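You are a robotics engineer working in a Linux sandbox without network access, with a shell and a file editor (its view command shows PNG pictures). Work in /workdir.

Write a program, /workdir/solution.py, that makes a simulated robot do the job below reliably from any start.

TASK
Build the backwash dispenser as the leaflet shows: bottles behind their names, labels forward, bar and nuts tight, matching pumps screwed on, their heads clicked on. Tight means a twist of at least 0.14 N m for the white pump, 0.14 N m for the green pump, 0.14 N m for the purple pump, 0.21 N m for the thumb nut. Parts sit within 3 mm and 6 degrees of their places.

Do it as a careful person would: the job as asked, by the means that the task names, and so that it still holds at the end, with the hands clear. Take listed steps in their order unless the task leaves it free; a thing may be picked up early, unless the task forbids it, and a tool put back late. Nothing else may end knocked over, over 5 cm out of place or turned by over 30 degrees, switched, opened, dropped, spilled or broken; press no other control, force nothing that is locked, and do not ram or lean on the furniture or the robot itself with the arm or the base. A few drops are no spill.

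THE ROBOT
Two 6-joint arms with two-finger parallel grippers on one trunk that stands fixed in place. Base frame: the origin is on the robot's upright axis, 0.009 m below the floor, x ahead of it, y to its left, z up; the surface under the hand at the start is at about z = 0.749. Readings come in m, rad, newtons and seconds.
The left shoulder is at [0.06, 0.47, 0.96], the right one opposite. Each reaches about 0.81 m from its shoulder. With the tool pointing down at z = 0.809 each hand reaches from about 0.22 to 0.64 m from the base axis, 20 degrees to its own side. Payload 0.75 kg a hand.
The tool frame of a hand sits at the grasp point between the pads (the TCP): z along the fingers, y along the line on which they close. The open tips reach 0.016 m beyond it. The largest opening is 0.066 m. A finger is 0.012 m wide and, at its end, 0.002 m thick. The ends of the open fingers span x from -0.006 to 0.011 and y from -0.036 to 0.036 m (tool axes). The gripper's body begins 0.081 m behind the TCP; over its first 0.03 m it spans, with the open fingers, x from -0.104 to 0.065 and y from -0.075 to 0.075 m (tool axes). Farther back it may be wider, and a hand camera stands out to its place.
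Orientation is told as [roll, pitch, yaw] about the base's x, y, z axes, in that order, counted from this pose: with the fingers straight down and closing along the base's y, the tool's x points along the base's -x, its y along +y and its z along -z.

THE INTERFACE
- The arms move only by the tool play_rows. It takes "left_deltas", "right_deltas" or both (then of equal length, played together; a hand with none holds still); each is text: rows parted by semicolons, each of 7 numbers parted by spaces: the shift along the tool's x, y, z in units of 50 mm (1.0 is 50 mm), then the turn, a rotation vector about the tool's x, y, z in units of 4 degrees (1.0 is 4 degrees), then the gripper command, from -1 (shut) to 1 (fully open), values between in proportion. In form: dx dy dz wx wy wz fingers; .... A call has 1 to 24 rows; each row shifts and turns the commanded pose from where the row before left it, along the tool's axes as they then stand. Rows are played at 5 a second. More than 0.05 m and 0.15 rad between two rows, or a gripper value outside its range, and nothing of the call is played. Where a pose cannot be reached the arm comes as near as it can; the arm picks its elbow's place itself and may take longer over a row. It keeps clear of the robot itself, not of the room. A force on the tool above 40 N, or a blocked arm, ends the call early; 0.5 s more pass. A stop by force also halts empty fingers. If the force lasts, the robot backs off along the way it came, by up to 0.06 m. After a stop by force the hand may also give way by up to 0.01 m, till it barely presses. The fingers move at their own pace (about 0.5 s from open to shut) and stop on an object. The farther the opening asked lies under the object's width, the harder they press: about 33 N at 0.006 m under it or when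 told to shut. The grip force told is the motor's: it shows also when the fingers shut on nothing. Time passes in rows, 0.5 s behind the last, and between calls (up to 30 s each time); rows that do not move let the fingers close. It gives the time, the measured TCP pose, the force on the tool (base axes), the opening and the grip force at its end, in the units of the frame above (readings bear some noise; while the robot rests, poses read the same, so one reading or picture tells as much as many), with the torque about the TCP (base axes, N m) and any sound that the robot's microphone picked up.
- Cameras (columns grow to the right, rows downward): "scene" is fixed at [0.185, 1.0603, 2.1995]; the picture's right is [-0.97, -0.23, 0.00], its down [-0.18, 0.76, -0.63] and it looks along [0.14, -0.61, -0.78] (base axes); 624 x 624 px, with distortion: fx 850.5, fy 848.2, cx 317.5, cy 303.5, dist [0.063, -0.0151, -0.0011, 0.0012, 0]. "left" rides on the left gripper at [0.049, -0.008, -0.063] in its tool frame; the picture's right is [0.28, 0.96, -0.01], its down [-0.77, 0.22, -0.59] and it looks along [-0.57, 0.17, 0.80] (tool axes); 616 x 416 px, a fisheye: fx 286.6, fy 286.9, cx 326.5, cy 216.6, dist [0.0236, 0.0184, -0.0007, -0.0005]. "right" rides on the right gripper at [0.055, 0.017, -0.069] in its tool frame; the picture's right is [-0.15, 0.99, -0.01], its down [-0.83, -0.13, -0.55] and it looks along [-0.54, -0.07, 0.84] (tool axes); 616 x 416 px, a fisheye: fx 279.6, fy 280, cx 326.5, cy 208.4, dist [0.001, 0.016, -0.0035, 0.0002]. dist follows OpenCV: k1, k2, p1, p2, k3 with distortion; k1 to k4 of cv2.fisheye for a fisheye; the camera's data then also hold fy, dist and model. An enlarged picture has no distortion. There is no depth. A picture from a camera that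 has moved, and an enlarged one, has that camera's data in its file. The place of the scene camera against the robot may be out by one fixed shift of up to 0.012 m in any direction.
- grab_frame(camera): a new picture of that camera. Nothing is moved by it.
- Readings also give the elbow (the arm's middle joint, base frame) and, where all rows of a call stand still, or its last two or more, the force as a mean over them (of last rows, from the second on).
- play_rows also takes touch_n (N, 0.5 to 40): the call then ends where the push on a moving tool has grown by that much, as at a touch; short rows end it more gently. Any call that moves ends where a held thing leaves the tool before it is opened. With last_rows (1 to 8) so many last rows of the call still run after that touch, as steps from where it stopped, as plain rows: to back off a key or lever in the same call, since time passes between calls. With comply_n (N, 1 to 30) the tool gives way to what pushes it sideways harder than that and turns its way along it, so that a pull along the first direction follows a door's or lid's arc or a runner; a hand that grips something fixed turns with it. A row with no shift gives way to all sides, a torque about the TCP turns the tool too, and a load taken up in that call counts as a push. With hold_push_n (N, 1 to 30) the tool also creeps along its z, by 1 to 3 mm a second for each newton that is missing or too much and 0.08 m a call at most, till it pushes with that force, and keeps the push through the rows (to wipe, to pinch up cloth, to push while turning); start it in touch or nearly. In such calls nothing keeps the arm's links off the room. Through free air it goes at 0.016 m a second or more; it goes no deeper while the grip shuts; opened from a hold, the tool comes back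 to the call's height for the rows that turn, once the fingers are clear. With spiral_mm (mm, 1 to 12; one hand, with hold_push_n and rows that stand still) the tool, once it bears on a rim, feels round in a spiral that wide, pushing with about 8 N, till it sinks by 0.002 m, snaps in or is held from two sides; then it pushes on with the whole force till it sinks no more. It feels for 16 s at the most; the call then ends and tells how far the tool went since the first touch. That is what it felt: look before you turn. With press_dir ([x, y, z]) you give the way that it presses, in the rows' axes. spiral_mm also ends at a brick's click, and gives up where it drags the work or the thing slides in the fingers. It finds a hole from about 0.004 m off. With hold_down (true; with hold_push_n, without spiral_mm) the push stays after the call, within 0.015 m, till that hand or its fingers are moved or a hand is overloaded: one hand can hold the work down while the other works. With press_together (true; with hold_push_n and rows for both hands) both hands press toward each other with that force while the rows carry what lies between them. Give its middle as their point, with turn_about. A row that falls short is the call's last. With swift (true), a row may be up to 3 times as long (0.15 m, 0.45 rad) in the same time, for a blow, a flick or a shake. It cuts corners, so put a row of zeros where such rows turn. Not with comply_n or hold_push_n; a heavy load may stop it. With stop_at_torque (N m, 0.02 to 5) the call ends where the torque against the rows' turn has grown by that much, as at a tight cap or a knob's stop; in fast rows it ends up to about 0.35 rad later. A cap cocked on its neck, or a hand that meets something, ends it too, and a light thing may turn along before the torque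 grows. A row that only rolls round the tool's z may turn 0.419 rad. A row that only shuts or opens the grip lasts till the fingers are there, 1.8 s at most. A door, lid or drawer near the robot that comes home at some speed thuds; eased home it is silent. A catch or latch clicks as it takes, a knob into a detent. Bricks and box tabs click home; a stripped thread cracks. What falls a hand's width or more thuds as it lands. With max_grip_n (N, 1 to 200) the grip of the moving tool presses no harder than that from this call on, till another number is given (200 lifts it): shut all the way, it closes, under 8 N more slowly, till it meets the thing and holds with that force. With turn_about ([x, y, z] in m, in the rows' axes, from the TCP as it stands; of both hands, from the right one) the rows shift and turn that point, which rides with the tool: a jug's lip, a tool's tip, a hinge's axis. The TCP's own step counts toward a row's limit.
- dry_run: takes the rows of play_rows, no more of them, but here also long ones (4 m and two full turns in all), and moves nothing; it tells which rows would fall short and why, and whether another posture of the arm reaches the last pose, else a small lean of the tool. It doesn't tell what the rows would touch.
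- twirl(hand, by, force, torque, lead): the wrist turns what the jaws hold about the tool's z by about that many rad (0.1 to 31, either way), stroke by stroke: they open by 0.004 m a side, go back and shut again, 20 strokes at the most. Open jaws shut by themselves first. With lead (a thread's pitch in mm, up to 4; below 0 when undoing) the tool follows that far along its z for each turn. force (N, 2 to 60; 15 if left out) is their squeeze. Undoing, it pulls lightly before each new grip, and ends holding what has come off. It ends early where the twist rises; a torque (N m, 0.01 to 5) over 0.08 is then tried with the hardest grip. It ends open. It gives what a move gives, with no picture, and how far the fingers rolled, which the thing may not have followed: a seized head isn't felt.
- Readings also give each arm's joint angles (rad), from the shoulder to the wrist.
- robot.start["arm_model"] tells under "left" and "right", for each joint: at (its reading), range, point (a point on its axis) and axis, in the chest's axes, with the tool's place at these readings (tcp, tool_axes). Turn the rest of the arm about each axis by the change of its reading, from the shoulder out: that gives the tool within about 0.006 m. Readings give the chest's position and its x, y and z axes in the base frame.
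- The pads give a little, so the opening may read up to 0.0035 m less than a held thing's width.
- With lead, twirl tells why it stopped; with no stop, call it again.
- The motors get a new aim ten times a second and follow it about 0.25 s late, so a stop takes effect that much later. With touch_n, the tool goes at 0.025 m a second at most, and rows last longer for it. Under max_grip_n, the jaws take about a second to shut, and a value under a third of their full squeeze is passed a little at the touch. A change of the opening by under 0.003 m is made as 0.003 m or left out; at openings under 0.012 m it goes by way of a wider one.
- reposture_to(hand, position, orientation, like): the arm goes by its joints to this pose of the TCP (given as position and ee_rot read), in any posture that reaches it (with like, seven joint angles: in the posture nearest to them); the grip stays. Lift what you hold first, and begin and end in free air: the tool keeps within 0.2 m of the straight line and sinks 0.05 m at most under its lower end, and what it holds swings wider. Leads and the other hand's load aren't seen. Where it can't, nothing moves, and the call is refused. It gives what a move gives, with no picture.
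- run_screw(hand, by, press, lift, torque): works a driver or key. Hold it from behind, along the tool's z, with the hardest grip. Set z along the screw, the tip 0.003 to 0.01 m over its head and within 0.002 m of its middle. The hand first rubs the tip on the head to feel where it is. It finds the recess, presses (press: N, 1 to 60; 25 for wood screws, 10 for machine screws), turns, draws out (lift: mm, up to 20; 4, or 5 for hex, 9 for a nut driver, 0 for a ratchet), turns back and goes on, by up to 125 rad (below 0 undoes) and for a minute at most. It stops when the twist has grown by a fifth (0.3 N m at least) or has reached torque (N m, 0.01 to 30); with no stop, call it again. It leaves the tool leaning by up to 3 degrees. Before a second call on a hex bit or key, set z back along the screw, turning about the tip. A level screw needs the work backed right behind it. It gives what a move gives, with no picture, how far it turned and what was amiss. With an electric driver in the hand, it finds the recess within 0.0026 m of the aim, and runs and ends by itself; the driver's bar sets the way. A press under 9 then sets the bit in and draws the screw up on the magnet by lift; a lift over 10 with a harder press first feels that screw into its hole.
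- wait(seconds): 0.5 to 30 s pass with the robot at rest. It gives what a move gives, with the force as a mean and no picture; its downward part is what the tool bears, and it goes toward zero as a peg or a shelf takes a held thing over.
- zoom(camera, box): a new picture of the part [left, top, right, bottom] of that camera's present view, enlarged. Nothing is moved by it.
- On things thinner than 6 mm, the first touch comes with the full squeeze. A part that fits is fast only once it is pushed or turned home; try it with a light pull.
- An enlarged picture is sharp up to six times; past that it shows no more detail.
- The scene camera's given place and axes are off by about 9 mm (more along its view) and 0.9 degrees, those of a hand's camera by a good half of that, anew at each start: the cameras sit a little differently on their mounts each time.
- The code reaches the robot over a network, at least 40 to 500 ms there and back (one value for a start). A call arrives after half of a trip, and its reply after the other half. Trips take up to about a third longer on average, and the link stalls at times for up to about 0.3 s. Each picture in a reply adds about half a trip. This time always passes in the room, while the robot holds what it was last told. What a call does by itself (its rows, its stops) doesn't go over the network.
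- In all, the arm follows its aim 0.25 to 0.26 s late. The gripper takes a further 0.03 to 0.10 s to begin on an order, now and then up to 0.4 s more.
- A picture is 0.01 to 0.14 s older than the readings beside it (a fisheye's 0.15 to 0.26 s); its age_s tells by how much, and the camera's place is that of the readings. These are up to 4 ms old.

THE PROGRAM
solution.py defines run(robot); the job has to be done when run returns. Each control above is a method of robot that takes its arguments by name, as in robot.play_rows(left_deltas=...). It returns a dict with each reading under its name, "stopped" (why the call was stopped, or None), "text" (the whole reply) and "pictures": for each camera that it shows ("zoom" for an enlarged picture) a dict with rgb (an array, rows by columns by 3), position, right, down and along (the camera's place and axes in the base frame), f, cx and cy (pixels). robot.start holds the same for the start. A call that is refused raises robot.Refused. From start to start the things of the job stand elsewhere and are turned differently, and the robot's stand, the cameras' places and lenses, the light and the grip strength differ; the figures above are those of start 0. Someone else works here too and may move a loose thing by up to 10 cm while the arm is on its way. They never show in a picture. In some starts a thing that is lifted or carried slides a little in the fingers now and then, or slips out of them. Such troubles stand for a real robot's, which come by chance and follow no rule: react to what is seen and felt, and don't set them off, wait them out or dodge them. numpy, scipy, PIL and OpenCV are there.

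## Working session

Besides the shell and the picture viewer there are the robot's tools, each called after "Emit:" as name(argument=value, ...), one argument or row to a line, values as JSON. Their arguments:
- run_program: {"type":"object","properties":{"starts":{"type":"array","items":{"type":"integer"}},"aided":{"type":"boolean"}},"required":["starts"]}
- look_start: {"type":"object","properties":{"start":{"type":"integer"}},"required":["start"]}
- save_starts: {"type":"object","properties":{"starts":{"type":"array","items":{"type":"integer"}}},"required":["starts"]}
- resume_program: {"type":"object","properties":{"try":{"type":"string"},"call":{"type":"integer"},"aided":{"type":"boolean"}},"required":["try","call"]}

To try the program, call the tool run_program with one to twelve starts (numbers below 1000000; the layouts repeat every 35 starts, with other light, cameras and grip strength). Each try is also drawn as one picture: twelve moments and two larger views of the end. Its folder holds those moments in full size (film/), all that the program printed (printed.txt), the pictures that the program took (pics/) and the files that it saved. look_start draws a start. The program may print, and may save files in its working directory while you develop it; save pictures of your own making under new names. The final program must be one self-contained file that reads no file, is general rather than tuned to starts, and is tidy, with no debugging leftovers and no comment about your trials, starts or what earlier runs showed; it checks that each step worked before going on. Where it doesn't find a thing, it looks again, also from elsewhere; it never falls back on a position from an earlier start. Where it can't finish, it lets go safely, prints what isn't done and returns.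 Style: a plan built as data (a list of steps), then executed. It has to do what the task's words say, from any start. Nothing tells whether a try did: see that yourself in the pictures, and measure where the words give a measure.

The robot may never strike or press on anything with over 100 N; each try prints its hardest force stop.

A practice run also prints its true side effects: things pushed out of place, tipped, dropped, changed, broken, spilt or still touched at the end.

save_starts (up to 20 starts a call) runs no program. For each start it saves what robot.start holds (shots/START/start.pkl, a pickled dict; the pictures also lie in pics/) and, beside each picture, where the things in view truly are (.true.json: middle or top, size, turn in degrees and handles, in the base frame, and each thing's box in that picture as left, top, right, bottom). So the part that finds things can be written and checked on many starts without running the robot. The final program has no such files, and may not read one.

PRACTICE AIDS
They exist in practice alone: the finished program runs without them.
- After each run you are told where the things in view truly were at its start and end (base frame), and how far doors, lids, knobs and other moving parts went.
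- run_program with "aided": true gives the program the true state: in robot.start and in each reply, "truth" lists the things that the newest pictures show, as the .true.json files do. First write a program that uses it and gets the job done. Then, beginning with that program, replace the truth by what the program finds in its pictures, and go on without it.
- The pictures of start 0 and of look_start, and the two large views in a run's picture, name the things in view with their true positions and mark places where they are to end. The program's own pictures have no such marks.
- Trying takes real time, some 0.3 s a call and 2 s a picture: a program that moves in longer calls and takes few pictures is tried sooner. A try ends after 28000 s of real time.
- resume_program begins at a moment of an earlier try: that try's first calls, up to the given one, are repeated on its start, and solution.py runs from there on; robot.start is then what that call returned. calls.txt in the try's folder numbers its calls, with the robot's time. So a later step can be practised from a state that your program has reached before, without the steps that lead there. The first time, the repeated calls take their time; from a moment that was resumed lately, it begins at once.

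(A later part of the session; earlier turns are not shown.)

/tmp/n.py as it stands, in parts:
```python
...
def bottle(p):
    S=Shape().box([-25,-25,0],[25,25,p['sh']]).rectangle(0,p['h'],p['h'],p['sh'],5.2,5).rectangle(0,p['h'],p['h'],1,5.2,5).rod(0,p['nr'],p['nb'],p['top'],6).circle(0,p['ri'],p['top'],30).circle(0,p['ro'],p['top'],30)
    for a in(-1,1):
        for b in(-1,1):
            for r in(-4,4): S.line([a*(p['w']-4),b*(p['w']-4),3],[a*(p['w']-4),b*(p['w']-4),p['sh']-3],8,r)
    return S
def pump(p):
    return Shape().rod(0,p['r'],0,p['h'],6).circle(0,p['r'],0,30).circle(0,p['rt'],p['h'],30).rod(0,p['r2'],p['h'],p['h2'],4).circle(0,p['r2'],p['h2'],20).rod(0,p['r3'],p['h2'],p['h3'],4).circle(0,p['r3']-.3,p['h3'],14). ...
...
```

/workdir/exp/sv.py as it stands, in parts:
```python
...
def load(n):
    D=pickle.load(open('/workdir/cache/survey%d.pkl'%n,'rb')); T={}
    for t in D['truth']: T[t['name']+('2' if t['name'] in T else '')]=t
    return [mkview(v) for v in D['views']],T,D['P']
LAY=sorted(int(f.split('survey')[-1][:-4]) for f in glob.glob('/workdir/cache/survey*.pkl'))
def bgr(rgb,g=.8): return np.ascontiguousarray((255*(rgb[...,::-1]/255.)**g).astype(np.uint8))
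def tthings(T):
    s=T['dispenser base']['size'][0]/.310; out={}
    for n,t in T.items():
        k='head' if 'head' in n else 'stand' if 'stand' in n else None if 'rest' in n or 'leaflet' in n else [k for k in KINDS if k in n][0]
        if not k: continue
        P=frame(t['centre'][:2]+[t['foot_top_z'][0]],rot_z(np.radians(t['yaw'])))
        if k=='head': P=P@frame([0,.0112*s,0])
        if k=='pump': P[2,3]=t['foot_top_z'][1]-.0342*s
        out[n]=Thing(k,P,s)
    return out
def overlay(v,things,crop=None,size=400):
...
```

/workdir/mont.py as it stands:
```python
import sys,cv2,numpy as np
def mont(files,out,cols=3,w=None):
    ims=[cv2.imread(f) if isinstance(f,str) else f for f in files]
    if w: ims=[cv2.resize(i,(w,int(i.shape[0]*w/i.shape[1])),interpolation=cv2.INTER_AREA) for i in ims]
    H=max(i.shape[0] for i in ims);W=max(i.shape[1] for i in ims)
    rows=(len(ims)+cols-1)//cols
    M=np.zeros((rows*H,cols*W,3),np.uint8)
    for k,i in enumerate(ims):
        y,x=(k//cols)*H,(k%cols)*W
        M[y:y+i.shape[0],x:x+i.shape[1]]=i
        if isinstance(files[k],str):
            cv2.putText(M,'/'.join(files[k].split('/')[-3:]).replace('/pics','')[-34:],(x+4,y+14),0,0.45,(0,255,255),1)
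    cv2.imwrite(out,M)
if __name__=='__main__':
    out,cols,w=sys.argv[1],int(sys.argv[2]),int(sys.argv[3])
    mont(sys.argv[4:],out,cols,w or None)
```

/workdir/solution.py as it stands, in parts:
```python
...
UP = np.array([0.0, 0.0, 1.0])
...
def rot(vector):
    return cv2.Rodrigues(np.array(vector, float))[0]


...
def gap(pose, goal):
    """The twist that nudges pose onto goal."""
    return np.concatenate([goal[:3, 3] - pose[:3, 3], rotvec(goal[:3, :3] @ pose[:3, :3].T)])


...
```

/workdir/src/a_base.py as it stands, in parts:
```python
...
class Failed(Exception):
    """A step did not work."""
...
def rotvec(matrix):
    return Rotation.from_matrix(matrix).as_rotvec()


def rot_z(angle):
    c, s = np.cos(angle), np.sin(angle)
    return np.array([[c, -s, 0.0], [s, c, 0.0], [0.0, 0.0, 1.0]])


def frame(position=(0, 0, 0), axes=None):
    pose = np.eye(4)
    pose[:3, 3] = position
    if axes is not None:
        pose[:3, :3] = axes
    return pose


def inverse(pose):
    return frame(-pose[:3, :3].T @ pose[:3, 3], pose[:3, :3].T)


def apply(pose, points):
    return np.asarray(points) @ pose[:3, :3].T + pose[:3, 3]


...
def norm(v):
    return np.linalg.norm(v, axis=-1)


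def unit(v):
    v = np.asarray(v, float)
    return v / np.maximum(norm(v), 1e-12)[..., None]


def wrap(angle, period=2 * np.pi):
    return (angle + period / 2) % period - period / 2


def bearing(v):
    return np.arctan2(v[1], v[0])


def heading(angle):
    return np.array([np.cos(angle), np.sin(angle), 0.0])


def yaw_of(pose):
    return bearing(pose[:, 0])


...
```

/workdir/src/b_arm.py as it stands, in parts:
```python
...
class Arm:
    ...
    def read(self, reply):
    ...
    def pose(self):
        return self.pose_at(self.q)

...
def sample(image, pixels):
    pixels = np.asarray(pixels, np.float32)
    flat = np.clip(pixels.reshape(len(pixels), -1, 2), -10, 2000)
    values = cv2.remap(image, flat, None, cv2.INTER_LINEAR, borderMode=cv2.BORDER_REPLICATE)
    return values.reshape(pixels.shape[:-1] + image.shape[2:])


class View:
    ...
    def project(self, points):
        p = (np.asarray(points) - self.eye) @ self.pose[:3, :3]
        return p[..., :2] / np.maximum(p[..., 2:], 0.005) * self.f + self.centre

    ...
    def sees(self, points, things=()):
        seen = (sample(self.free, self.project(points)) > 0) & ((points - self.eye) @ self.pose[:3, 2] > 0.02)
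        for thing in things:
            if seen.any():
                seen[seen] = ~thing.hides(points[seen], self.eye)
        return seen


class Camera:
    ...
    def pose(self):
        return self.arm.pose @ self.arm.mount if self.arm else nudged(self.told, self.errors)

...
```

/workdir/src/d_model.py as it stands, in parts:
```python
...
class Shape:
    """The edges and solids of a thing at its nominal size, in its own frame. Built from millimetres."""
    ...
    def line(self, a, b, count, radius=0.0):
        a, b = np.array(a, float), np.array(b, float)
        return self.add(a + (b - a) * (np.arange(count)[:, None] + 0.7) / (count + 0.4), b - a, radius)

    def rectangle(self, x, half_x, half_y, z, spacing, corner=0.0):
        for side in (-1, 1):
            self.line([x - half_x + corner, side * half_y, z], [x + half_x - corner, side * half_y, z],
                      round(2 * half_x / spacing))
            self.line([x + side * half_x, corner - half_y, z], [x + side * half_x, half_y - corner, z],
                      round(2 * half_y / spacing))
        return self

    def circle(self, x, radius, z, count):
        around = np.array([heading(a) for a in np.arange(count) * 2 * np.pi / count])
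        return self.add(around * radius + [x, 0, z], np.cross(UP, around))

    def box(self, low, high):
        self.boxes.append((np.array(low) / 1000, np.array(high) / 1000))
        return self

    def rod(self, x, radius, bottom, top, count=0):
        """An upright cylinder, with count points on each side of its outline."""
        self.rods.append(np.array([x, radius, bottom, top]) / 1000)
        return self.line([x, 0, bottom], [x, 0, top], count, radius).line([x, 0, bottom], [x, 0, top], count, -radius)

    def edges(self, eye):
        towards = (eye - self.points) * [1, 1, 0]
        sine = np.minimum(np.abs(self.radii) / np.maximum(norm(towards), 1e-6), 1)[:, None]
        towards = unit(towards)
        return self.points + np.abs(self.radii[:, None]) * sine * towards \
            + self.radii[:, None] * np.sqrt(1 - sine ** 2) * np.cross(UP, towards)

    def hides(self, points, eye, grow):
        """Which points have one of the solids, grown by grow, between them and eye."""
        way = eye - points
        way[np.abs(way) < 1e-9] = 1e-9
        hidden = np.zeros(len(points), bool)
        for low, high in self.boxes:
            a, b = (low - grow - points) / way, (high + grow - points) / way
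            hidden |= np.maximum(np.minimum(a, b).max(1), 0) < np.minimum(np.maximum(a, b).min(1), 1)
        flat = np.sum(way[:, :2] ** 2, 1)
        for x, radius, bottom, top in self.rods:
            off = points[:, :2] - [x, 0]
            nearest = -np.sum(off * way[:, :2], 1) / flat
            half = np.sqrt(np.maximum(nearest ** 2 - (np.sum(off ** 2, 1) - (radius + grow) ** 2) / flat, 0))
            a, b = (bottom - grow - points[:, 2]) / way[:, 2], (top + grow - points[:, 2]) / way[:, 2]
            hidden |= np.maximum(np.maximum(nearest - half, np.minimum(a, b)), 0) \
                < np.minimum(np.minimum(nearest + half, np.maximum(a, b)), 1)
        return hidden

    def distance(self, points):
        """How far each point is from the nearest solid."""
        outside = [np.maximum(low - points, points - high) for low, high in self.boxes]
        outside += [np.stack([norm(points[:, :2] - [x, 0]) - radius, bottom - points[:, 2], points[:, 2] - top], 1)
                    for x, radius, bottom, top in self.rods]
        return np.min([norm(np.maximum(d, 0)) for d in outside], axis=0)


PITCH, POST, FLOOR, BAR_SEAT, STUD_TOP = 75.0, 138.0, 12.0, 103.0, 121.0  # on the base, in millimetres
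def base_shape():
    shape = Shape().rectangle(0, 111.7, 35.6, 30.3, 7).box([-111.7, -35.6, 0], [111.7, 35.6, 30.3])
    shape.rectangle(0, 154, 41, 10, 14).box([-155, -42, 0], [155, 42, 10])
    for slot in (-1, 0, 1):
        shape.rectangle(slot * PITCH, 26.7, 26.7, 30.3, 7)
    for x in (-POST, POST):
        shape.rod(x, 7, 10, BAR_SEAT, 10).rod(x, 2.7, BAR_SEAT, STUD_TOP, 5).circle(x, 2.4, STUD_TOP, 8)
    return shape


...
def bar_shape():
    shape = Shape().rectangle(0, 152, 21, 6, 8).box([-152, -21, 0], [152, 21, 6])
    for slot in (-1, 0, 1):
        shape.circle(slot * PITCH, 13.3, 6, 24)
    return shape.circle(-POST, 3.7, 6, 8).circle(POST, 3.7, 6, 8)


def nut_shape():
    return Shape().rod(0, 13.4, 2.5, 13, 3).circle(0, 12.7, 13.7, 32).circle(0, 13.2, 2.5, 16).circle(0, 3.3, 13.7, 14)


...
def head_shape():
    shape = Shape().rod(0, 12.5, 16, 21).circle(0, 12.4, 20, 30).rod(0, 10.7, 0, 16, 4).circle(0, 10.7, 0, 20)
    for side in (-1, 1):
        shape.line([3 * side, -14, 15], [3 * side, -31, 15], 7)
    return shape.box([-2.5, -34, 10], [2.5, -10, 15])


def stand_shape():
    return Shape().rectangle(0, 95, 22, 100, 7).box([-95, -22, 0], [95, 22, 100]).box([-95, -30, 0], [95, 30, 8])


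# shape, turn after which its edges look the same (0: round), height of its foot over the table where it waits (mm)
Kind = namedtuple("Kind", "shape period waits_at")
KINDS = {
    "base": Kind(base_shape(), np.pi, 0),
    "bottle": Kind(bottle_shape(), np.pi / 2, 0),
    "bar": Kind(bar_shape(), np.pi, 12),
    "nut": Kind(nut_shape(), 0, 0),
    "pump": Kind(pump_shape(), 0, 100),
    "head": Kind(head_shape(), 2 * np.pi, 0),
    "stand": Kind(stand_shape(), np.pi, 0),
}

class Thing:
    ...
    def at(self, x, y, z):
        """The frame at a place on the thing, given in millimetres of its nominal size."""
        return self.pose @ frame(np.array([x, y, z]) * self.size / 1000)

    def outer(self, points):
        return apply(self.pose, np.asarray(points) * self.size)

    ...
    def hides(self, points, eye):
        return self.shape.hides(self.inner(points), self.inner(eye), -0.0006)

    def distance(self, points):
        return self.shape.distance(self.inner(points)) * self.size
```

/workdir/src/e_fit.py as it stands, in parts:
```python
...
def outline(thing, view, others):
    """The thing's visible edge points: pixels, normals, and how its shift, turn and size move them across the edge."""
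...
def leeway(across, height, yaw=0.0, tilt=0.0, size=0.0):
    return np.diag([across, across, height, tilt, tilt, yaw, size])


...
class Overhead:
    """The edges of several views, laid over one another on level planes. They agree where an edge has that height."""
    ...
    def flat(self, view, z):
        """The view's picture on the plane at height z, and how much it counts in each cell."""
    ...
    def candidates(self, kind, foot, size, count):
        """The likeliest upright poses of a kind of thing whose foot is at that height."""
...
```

View /workdir/v/a.png

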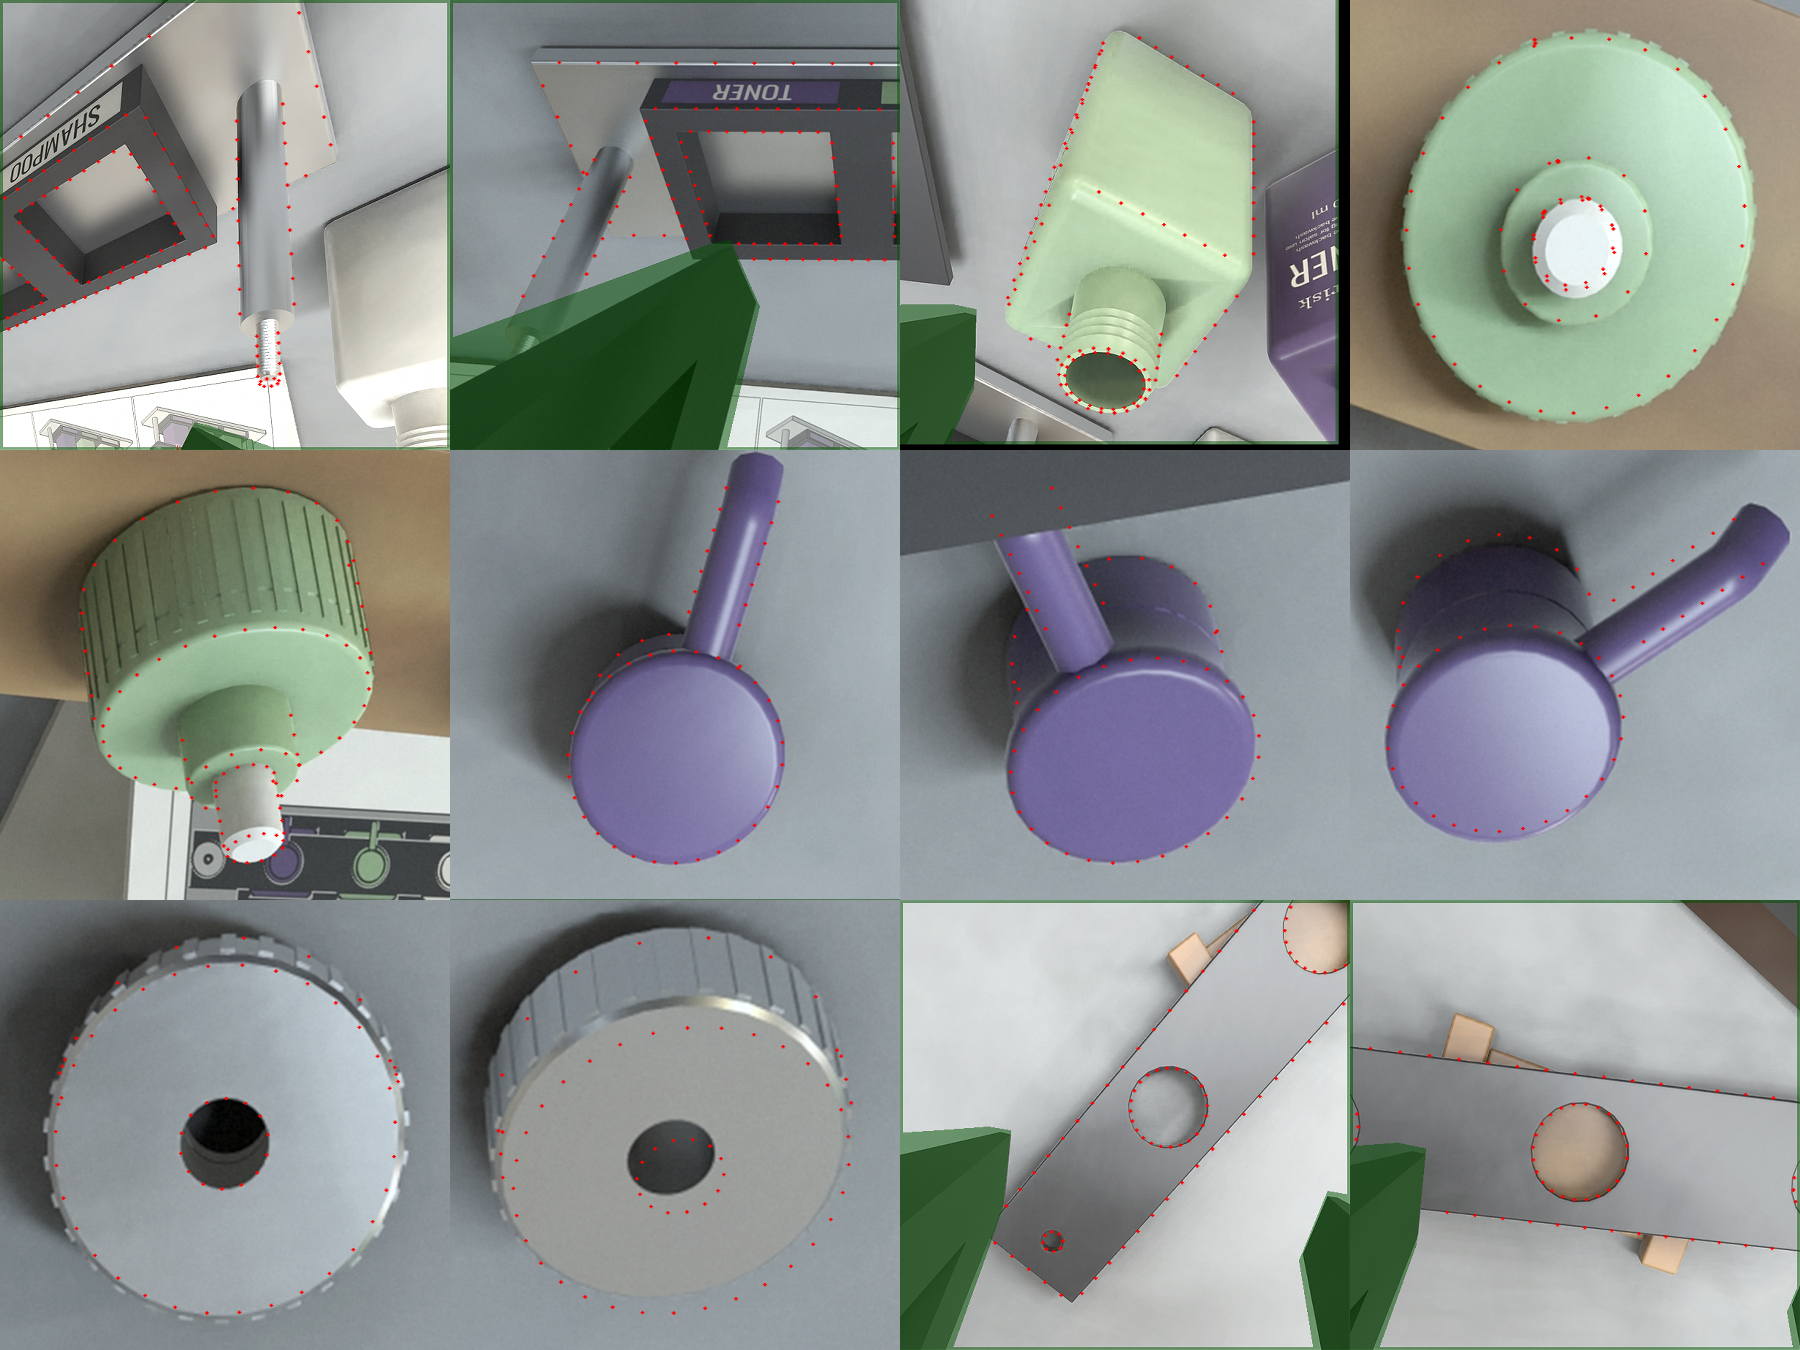

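```bash
cd /workdir; cat > /tmp/a.py <<'EOF'
exec(open('exp/sv.py').read())
np.set_printoptions(precision=3)
Overhead.CORNER=np.array([0.04,-.72])
ims=[]
for n in LAY:
    V,T,P=load(n); TT=tthings(T); b=TT['dispenser base']; z=b.pose[2,3]; s=b.size
    O=Overhead(V[-16:-14]+V[-8:]+V[:16]); best=[]
    if n in(0,1,4,6,10):
      for zz in np.arange(.80,.93,.005):
        E=O.edges(zz); sc=-E.real[:110,200:520].mean(1); best.append((round(float(sc.max()),2),round(zz,3),round(.04+.002*sc.argmax(),3)))
      print(n,np.array(sorted(best)[::-1][:4]).tolist(),V[16].eye)
    O=Overhead(V[-14:]); tot=0;W=1e-6
    for v in O.views: im,w=O.flat(v,z); tot=tot+im*w[...,None]; W=W+w
    im=bgr(np.clip(np.exp(tot/W[...,None])-20,0,255))
    for p in P:
        if p[2]>z+.015: cv2.circle(im,(int((p[1]+.72)/.002),int((p[0]-.04)/.002)),1,(0,int(np.clip((p[2]-z)*900,0,255)),255),-1)
    ims.append(im[::-1,::-1])
mont(ims,'v/a.png',3,600)
EOF
python3 /tmp/a.py
```

```text
0 [[0.4, 0.85, 0.248], [0.4, 0.845, 0.248], [0.39, 0.87, 0.25], [0.39, 0.865, 0.25]] [0.25  0.747 1.423]
1 [[0.4, 0.84, 0.178], [0.4, 0.835, 0.178], [0.4, 0.83, 0.176], [0.39, 0.845, 0.18]] [ 0.218 -0.827  1.357]
4 [[0.34, 0.86, 0.186], [0.33, 0.865, 0.186], [0.32, 0.855, 0.184], [0.32, 0.85, 0.186]] [0.229 0.729 1.557]
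6 [[0.29, 0.81, 0.184], [0.29, 0.805, 0.184], [0.28, 0.925, 0.156], [0.28, 0.8, 0.182]] [-0.067  0.74   1.978]
10 [[0.47, 0.83, 0.178], [0.47, 0.825, 0.176], [0.47, 0.82, 0.174], [0.47, 0.815, 0.172]] [ 0.403 -0.813  1.383]
```

View /workdir/v/a.png

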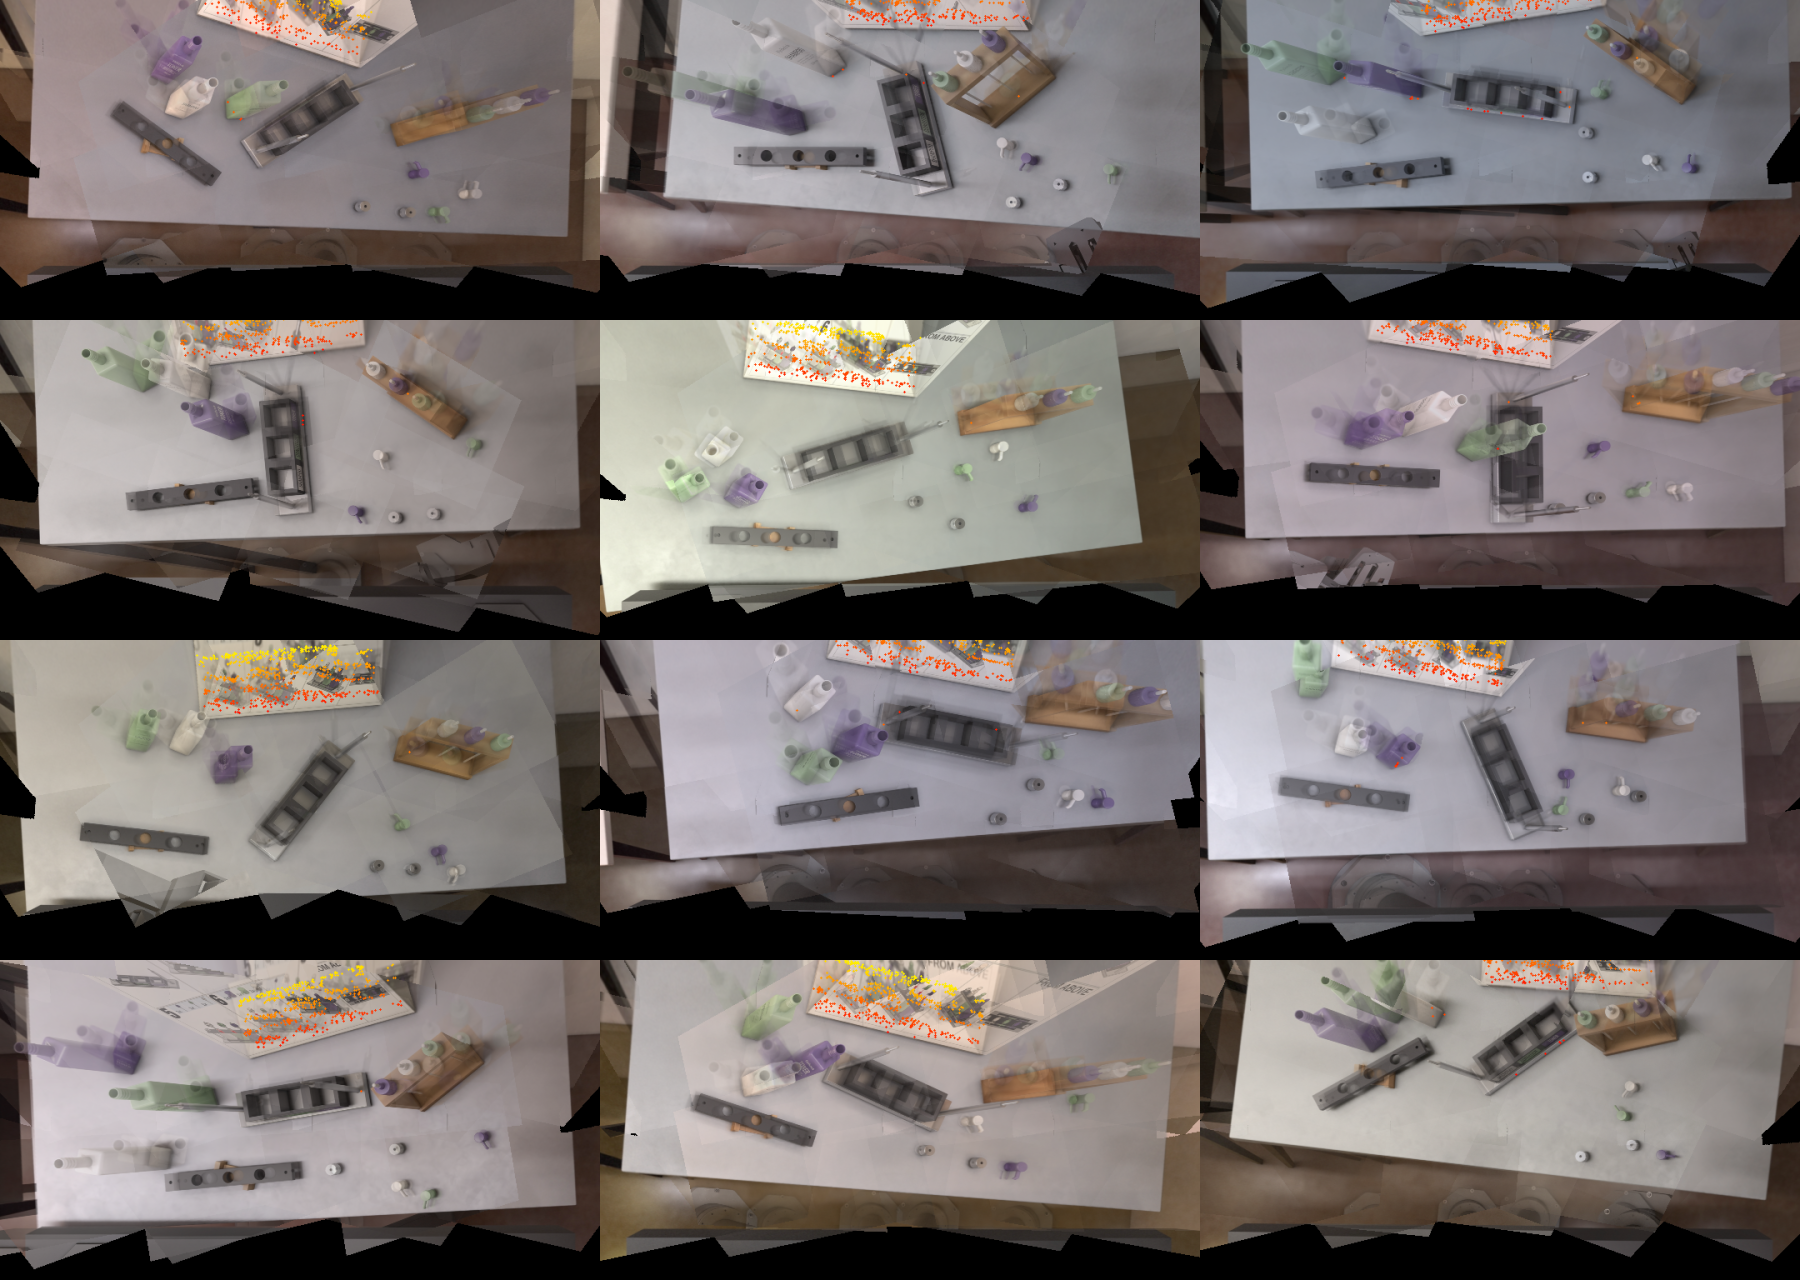

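```bash
cd /workdir; python3 - <<'EOF'
s=open('src/d_model.py').read()
a=s.index('    def edges(self, eye):'); b=s.index('    def hides(self, points, eye, grow)')
s=s[:a]+'''    def edges(self, eye):
        """The edge points. Those of round surfaces lie on the outline that is seen from eye."""
        across = np.cross(self.tangents, eye - self.points)
        sine = np.minimum(np.abs(self.radii) / np.maximum(norm(across), 1e-6), 1)[:, None]
        across = unit(across)
        return self.points + np.abs(self.radii[:, None]) * sine * np.cross(across, self.tangents) \\
            + self.radii[:, None] * np.sqrt(1 - sine ** 2) * across

'''+s[b:]
s=s.replace('''        shape.line([3 * side, -14, 15], [3 * side, -31, 15], 7)
    return shape.box([-2.5, -34, 10], [2.5, -10, 15])''','''        shape.line([0, -14, 16.3], [0, -29, 16.3], 8, 2.7 * side)
    return shape.box([-2.3, -34, 14], [2.3, -10, 18.6])''')
s=s.replace('shape.circle(slot * PITCH, 13.3, 6, 24)','shape.circle(slot * PITCH, 13.5, 6, 24)').replace('.circle(-POST, 3.7, 6, 8).circle(POST, 3.7, 6, 8)','.circle(-POST, 3.5, 6, 8).circle(POST, 3.5, 6, 8)')
s=s.replace('rectangle(0, 154, 41, 10, 14)','rectangle(0, 154.7, 41.7, 10, 14)')
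s=s.replace('circle(0, 12.7, 13.7, 32).circle(0, 13.2, 2.5, 16).circle(0, 3.3, 13.7, 14)','circle(0, 12.6, 13.7, 32).circle(0, 13.2, 2.5, 16).circle(0, 3.15, 13.7, 14)')
open('src/d_model.py','w').write(s)
EOF
cat > src/f_bench.py <<'EOF'


# ---------------------------------------------------------------- what stands on the table

GREENNESS = {"white": 0.0, "green": 0.16, "purple": -0.22}
PAINTED_RING = {"bottle": (19, 92), "pump": (11, 17.2), "head": (7, 21.1)}  # radius and height, mm
BORNE_OUT = 0.42  # the least share of a thing's edges that has to show


def greenness(points, views, things):
    """How much greener than grey the points look, or None where no view shows them."""
    values = [sample(view.log, view.project(points))[view.sees(points, things)] @ [-0.5, 1, -0.5] for view in views]
    values = np.concatenate(values)
    return np.median(values) if len(values) else None


def colour_of(thing, views, others):
    if thing.kind not in PAINTED_RING:
        return None
    ring = Shape().circle(0, *PAINTED_RING[thing.kind], 12).points
    value = greenness(thing.outer(ring), views, [thing, *others]) or 0.0
    return min(GREENNESS, key=lambda colour: abs(GREENNESS[colour] - value))


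def lettering(bottle, views, others):
    """How much print shows on each side of a bottle, from the front round to its left. NaN for a side not seen."""
    across, up = np.meshgrid(np.arange(-16, 17), np.arange(46, 76))
    face = np.stack([across, np.full(up.shape, -26), up], -1).reshape(-1, 3) / 1000
    amounts = np.full(4, np.nan)
    for side in range(4):
        points = bottle.outer(face @ rot_z(side * np.pi / 2).T)
        normal = bottle.pose[:3, :3] @ heading((side - 1) * np.pi / 2)
        readings = []
        for view in views:
            way = view.eye - points.mean(0)
            detail = view.f * (way @ normal) / (way @ way)
            seen = view.sees(points, others) if detail > 250 and unit(way) @ normal > 0.15 else [False]
            if np.mean(seen) > 0.7:
                patch = sample(view.log, view.project(points)).mean(-1).reshape(up.shape)
                fine = np.abs(patch - cv2.GaussianBlur(patch, (0, 0), 2.5)).ravel()
                readings.append((detail, np.percentile(fine[seen], 65)))
        if readings:
            amounts[side] = np.median([amount for _, amount in sorted(readings)[-3:]])
    return amounts


def face_label_forward(bottle, views, others):
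    """Turn the bottle's frame so that its front is the labelled side. False if the views leave that open."""
    amounts = lettering(bottle, views, [other for other in others if other is not bottle])
    side = np.argmax(np.nan_to_num(amounts, nan=0.016))
    bottle.pose = bottle.pose @ frame(axes=rot_z(side * np.pi / 2))
    return amounts[side] > 0.016 or np.isnan(amounts).sum() == 1


class Bench:
    """The table and all that is known to stand on it."""

    def __init__(self):
        self.height, self.size = 0.74, 1.0
        self.edge = np.array([1.0, 0.0, 0.0])  # a place (x, y, 1) times this is its distance in from the near edge
        robot_plate = Shape().box([-300, -600, 812], [190, 600, 842])
        self.things = [Thing("robot's plate", frame(), 1.0, robot_plate)]

    def all(self, kind):
        return [thing for thing in self.things if thing.kind == kind]

    def one(self, kind, colour=None):
        return next(thing for thing in self.all(kind) if thing.colour == colour)

    def but(self, *things):
        return [thing for thing in self.things if thing not in things]

    def in_from_edge(self, points):
        return points[..., :2] @ self.edge[:2] + self.edge[2]

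    def search(self, overhead, kind, others, doubt=0.003, size_doubt=0.0):
        """All things of a kind that show clear of the others, the best seen first."""
        foot = self.height + KINDS[kind].waits_at * self.size / 1000
        found = []
        for pose in overhead.candidates(kind, foot, self.size, 3 if kind in ("base", "bar", "stand") else 20):
            thing = Thing(kind, pose, self.size)
            if all(other.distance(thing.outer([[0, 0, 0.01]]))[0] > 0.006 for other in others):
                for share in (1.0, 0.3):
                    spread = leeway(doubt, doubt, 0.04 if KINDS[kind].period else 0.0, size=size_doubt)
                    support = fit(thing, overhead.views, share * spread, others)
                    if support < 0.5 * BORNE_OUT:
                        break
                thing.support = support
                found.append((support, thing))
        things = []
        for support, thing in sorted(found, key=lambda entry: -entry[0]):
            if support > BORNE_OUT and all(other.distance(thing.outer([[0, 0, 0.01]]))[0] > 0.006 for other in things):
                thing.colour = colour_of(thing, overhead.views, others)
                things.append(thing)
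        return things

    def find_things(self, overhead):
        for kind, colours in [("base", [None]), ("bottle", GREENNESS), ("bar", [None]), ("stand", [None]),
                              ("pump", GREENNESS), ("head", GREENNESS), ("nut", [None, None])]:
            found = self.search(overhead, kind, self.things, *((0.008, 0.05) if kind == "base" else ()))
            for colour in colours:
                thing = next((thing for thing in found if thing.colour == colour and thing not in self.things), None)
                if thing is None:
                    raise Failed(f"no {colour + ' ' if colour else ''}{kind} is to be seen")
                self.things.append(thing)
            if kind == "base":
                self.height, self.size = thing.pose[2, 3], thing.size
            if kind == "bar":
                self.things.append(Thing("rest", thing.at(0, 0, -12), self.size, Shape().rod(0, 58, 0, 10)))

    def find_leaflet(self, points):
        """The leaflet bears most of the feature points: it is the slab that they span."""
        points = points[(points[:, 2] > self.height + 0.02) & (norm(points[:, :2]) < 1.2)]
        near = np.ones(len(points), bool)
        for limit in (0.1, 0.03, 0.01, 0.005):
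            middle = np.median(points[near], 0)
            axes = np.linalg.svd(unit(points[near] - middle), full_matrices=False)[2]
            near = np.abs((points - middle) @ axes[2]) < limit
        normal = axes[2] * -np.sign(axes[2, 0])
        across = unit(np.cross(UP, normal))
        pose = frame(middle, np.c_[across, np.cross(normal, across), normal])
        low, high = np.percentile(apply(inverse(pose), points[near]) * 1000, [0.5, 99.5], axis=0)
        self.things.append(Thing("leaflet", pose, 1.0, Shape().box(low - [25, 200, 120], high + [25, 25, 0])))

    def find_edge(self, overhead):
        """The near edge of the table: the clearest long line that has all things behind it."""
        edges = -overhead.edges(self.height).real
        feet = np.array([thing.pose[:2, 3] for thing in self.things if thing.kind in KINDS])
        y = np.linspace(-0.5, 0.5, 200)
        lines = [(x, slope) for slope in np.arange(-0.25, 0.25, 0.004)
                 for x in np.arange(0.14, np.min(feet @ [1, -slope]) - 0.015, 0.002)]
        cells = [(np.c_[x + slope * y, y] - Overhead.CORNER)[:, ::-1] / Overhead.CELL for x, slope in lines]
        x, slope = lines[np.argmax(sample(np.ascontiguousarray(edges), cells).mean(1))]
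        self.edge = np.array([1, -slope, -x]) / np.hypot(1, slope)

    def lean(self):
        """The turn about the table's middle that makes it level, going by the feet of the things on it."""
        feet = np.array([thing.at(0, 0, -KINDS[thing.kind].waits_at)[:3, 3] for thing in self.things
                         if thing.kind in ("base", "bottle", "pump", "head", "nut")])
        middle = feet.mean(0)
        slope = np.linalg.lstsq((feet - middle)[:, :2], (feet - middle)[:, 2], rcond=None)[0]
        return frame(middle, rot([-slope[1], slope[0], 0])) @ frame(-middle), middle[2]
EOF
cat > /tmp/a.py <<'EOF'
exec(open('exp/sv.py').read())
np.set_printoptions(precision=0)
BORNE_OUT=.3
for n in LAY:
    V,T,P=load(n); TT=tthings(T); t0=time.time()
    B=Bench(); B.find_leaflet(P); O=Overhead(V[-14:]); ex=[]
    os_=B.search
    def ss(o,k,*a):
        f=os_(o,k,*a); c={'bottle':3,'pump':3,'head':3,'nut':2}.get(k,1); ex.append('%s %.0f/%.0f'%(k,100*f[:c][-1].support,100*f[c].support if len(f)>c else 0)); return f
    B.search=ss
    B.find_things(O); B.find_edge(O); L,h=B.lean(); bad=[]; g={}
    for t in B.all('bottle'):
        ok=face_label_forward(t,V,B.things); ex.append(str(lettering(t,V,B.but(t))*1e3)+'?'*(not ok))
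    for nm,t in TT.items():
        f=min(B.all(t.kind),key=lambda u:norm(u.pose[:3,3]-t.pose[:3,3])); per=2*np.pi if t.kind=='bottle' else KINDS[t.kind].period
        if norm(f.pose[:3,3]-t.pose[:3,3])>.014 or (f.colour or '') not in nm or per and abs(wrap(yaw_of(f.pose)-yaw_of(t.pose),per))>.06: bad.append((nm,gap(f.pose,t.pose)*1e3))
        if f.colour: g.setdefault(f.colour,[]).append(100*greenness(f.outer(Shape().circle(0,*PAINTED_RING[f.kind],12).points),O.views,B.things))
    print(n,*ex,bad); print('    ',*[np.array(x) for x in g.values()],'edge',B.edge*1e3,'lean',rotvec(L[:3,:3])*1e3,'s%.3f'%(B.size/t.size),np.diff(B.one('leaflet').shape.boxes[0],axis=0)*1e3,'%.0fs'%(time.time()-t0))
EOF
python3 /tmp/a.py
```

```text
0 base 79/0 bottle 58/36 bar 85/0 stand 57/0 pump 63/0 head 75/33 nut 72/45 [55.  5. nan  4.] [44.  7. nan  7.] [111.  11.  nan   7.] []
     [-3. -3. -3.] [18. 19. 19.] [-36. -32. -34.] edge [ 999.  -34. -262.] lean [ 0. -5.  0.] s1.004 [[367. 491. 124.]] 6s
1 base 70/0 bottle 53/31 bar 86/0 stand 52/0 pump 61/0 head 69/51 nut 68/44 [79.  5. nan  3.] [24.  7. nan nan] [58. 11. 11. nan] [('pump stand', array([  188.,  -331.,    -2.,    -0.,    -0., -2441.]))]
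     [-2. -3. -3.] [16. 15. 15.] [-28. -27. -27.] edge [ 997.  -74. -291.] lean [ 2. -5.  0.] s0.996 [[475. 503. 126.]] 7s
2 base 76/0 bottle 46/34 bar 79/0 stand 53/32 pump 61/0 head 66/43 nut 67/35 [20.  5.  3. nan] [27.  3. nan  3.] [126.   8.  nan   4.] [('green conditioner bottle', array([ -3.,  -1.,  -1.,   0.,   0., -90.])), ('pump stand', array([ 253., -485.,   -2.,    0.,    0., 2399.]))]
     [-1. -2. -1.] [19. 19. 19.] [-30. -32. -26.] edge [1000.   22. -316.] lean [ 0. -1.  0.] s0.999 [[452. 452. 124.]] 7s
3 base 75/0 bottle 50/36 bar 88/0 stand 65/0 pump 59/32 head 72/46 nut 71/39 [43.  5. nan nan] [nan  4.  7.  5.] [150.  nan   7.   6.] [('pump stand', array([ 237., -417.,   -7.,    0.,    0., 2414.]))]
     [ 0. -1. -1.] [19. 18. 16.] [-28. -28. -24.] edge [1000.   30. -288.] lean [ 0. -1.  0.] s0.998 [[469. 512. 126.]] 6s
4 base 74/0 bottle 55/37 bar 81/0 stand 64/57 pump 60/30 head 72/44 nut 71/0 [nan nan  2.  5.]? [25. nan nan  3.] [117.  nan   8.   3.] [('white shampoo bottle', array([   5.,   -3.,   -1.,    0.,    0., 1567.])), ('pump stand', array([ 371., -190.,   -1.,    0.,    0., 3133.]))]
     [0. 5. 4.] [23. 25. 27.] [-24. -26. -29.] edge [1000.   -2. -176.] lean [-1.  1.  0.] s0.998 [[443. 483. 125.]] 6s
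5 base 53/0 bottle 52/30 bar 76/56 stand 35/0 pump 65/32 head 74/51 nut 59/43 [69.  4.  4. nan] [66.  6. nan  4.] [86.  6. nan  3.] [('pump stand', array([ 295., -413.,    4.,    0.,    0., 2961.]))]
     [-4. -5. -5.] [16. 14. 13.] [-37. -33. -36.] edge [1000.   22. -296.] lean [1. 8. 0.] s1.001 [[465. 504. 124.]] 6s
6 base 66/0 bottle 52/0 bar 85/0 stand 49/47 pump 59/0 head 69/0 nut 65/0 [38. nan nan  4.] [28.  6. nan nan] [100.   7.   9.  nan] [('pump stand', array([ 328.,  -95.,   -1.,    0.,    0., 2834.]))]
     [3. 1. 0.] [21. 21. 20.] [-26. -28. -27.] edge [ 981. -194. -224.] lean [ -2. -15.   0.] s0.997 [[437. 491. 125.]] 5s
8 base 75/0 bottle 49/31 bar 73/0 stand 50/46 pump 65/31 head 74/38 nut 71/31 [42. nan nan  4.] [43.  5.  6. nan] [124.  12.  nan   8.] [('pump stand', array([ 283.,  -70.,   -8.,    0.,    0., 2958.]))]
     [-4. -4. -4.] [14. 17. 16.] [-32. -32. -34.] edge [1000.  -10. -176.] lean [-0. -1.  0.] s1.001 [[475. 519. 126.]] 6s
9 base 71/0 bottle 51/36 bar 73/0 stand 58/43 pump 57/0 head 74/45 nut 75/39 [30.  5. nan  3.] [24.  4. nan nan] [104.  nan   5.   5.] []
     [-2. -3. -2.] [15. 15. 16.] [-28. -31. -33.] edge [ 999.   34. -302.] lean [ -2. -12.   0.] s0.999 [[439. 479. 126.]] 6sTraceback (most recent call last):
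  File "/tmp/a.py", line 11, in <module>
    B.find_things(O); B.find_edge(O); L,h=B.lean(); bad=[]; g={}
    ~~~~~~~~~~~~~^^^
  File "<string>", line 1016, in find_things
Failed: no green head is to be seen
```

```bash
cd /workdir; python3 - <<'EOF'
s=open('src/d_model.py').read()
a=s.index('def stand_shape'); b=s.index('# shape, turn after')
s=s[:a]+s[b:]
s=s.replace('''    "stand": Kind(stand_shape(), np.pi, 0),\n''','')
open('src/d_model.py','w').write(s)
s=open('src/f_bench.py').read()
s=s.replace('''("bar", [None]), ("stand", [None]),
                              ("pump", GREENNESS), ("head"''','''("bar", [None]), ("pump", GREENNESS),
                              ("head"''')
s=s.replace('("base", "bar", "stand")','("base", "bar")')
s=s.replace('''Shape().rod(0, 58, 0, 10)))
''','''Shape().rod(0, 58, 0, 10)))
            if kind == "pump":
                feet = np.array([pump.at(0, 0, -100)[:3, 3] for pump in self.all("pump")])
                pose = frame(feet.mean(0), rot_z(bearing(feet[0] - feet[1])))
                shape = Shape().box([-95, -22, 0], [95, 22, 99]).box([-95, -30, 0], [95, 30, 8])
                self.things.append(Thing("stand", pose, self.size, shape))
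''')
s=s.replace("edges = -overhead.edges(self.height).real\n","edges = -overhead.edges(self.height).real * (overhead.places[..., 0] > 0.2)  # not the robot's own plate\n")
s=s.replace("sample(np.ascontiguousarray(edges), cells)","sample(edges, cells)").replace('np.arange(0.14, np.min','np.arange(0.12, np.min')
open('src/f_bench.py','w').write(s)
s=open('exp/sv.py').read()
s=s.replace("'stand' if 'stand' in n else None if 'rest' in n","None if 'stand' in n or 'rest' in n")
open('exp/sv.py','w').write(s)
EOF
sed -i 's/print(n,\*ex,bad); print(.    .,\*\[np.array(x) for x in g.values()\],/print(n,*ex[:6],bad,/' /tmp/a.py; python3 /tmp/a.py
```

```text
0 base 79/0 bottle 58/36 bar 85/0 pump 63/0 head 75/33 nut 72/45 [] edge [ 999.  -34. -262.] lean [ 0. -5.  0.] s1.004 [[367. 491. 124.]] 6s
1 base 70/0 bottle 53/31 bar 86/0 pump 61/0 head 69/51 nut 68/38 [] edge [ 997.  -74. -291.] lean [ 2. -5.  0.] s0.996 [[475. 503. 126.]] 7s
2 base 76/0 bottle 46/34 bar 79/0 pump 61/0 head 66/43 nut 67/37 [('green conditioner bottle', array([ -3.,  -1.,  -1.,   0.,   0., -90.]))] edge [1000.   22. -316.] lean [ 0. -1.  0.] s0.999 [[452. 452. 124.]] 7s
3 base 75/0 bottle 50/36 bar 88/0 pump 59/32 head 72/46 nut 71/31 [] edge [1000.   30. -288.] lean [ 0. -1.  0.] s0.998 [[469. 512. 126.]] 6s
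4 base 74/0 bottle 55/37 bar 81/0 pump 60/30 head 72/44 nut 71/0 [('white shampoo bottle', array([   5.,   -3.,   -1.,    0.,    0., 1567.]))] edge [ 992.  129. -196.] lean [-1.  1.  0.] s0.998 [[443. 483. 125.]] 6s
5 base 53/0 bottle 52/30 bar 76/56 pump 65/32 head 74/45 nut 53/43 [] edge [1000.   22. -296.] lean [1. 8. 0.] s1.001 [[465. 504. 124.]] 6s
6 base 66/0 bottle 52/0 bar 85/0 pump 59/0 head 69/0 nut 65/0 [] edge [ 993. -117. -262.] lean [ -2. -15.   0.] s0.997 [[437. 491. 125.]] 5s
8 base 75/0 bottle 49/31 bar 73/0 pump 65/31 head 74/38 nut 69/31 [] edge [ 997.   78. -323.] lean [-0. -1.  0.] s1.001 [[475. 519. 126.]] 6s
9 base 71/0 bottle 51/36 bar 73/0 pump 57/0 head 74/45 nut 75/39 [] edge [ 999.   34. -302.] lean [ -2. -12.   0.] s0.999 [[439. 479. 126.]] 6sTraceback (most recent call last):
  File "/tmp/a.py", line 11, in <module>
    B.find_things(O); B.find_edge(O); L,h=B.lean(); bad=[]; g={}
    ~~~~~~~~~~~~~^^^
  File "<string>", line 1011, in find_things
Failed: no green head is to be seen
```

```bash
cd /workdir; cat > /tmp/b.py <<'EOF'
exec(open('exp/sv.py').read())
ims=[]
for n,nm in((10,'green pump head'),(5,'dispenser base'),(5,'thumb nut'),(2,'green conditioner bottle')):
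    V,T,P=load(n); TT=tthings(T); t=TT[nm]
    for k in(1,.3): s=fit(t,V[-14:],k*leeway(.004,.003,.04),TT.values())
    print(nm,s,t.pose[:3,3])
    vs=sorted(V[-14:],key=lambda v:-len(outline(t,v,[])[0])*v.f/norm(v.eye-t.pose[:3,3]))[:3]
    ims+=[overlay(v,list(TT.values()),t,300) for v in vs]
    if n==10:
        B=Bench(); B.find_leaflet(P); O=Overhead(V[-14:])
        try: B.find_things(O)
        except Failed: pass
        print(B.height,B.size,[(str(x),x.pose[:3,3],x.support) for x in B.search(O,'head',B.but(*B.all('head')))],[p[:2,3] for p in O.candidates('head',B.height,B.size,5)])
mont(ims,'v/a.png',6)
EOF
python3 /tmp/b.py
```

```text
green pump head 0.642339921667038 [ 0.25 -0.32  0.73]
0.7449987582108185 0.9625882926218768 [('white head', array([ 0.27, -0.25,  0.73]), np.float64(0.7912144523526284)), ('purple head', array([ 0.38, -0.44,  0.73]), np.float64(0.7232696354772614))] [array([ 0.27, -0.26]), array([ 0.46, -0.12]), array([ 0.38, -0.45]), array([0.44, 0.02]), array([ 0.7 , -0.18])]
dispenser base 0.5786325035560175 [ 0.47 -0.02  0.75]
thumb nut 0.5401731715446998 [ 0.35 -0.12  0.75]
green conditioner bottle 0.5122936447499813 [0.63 0.4  0.75]
```

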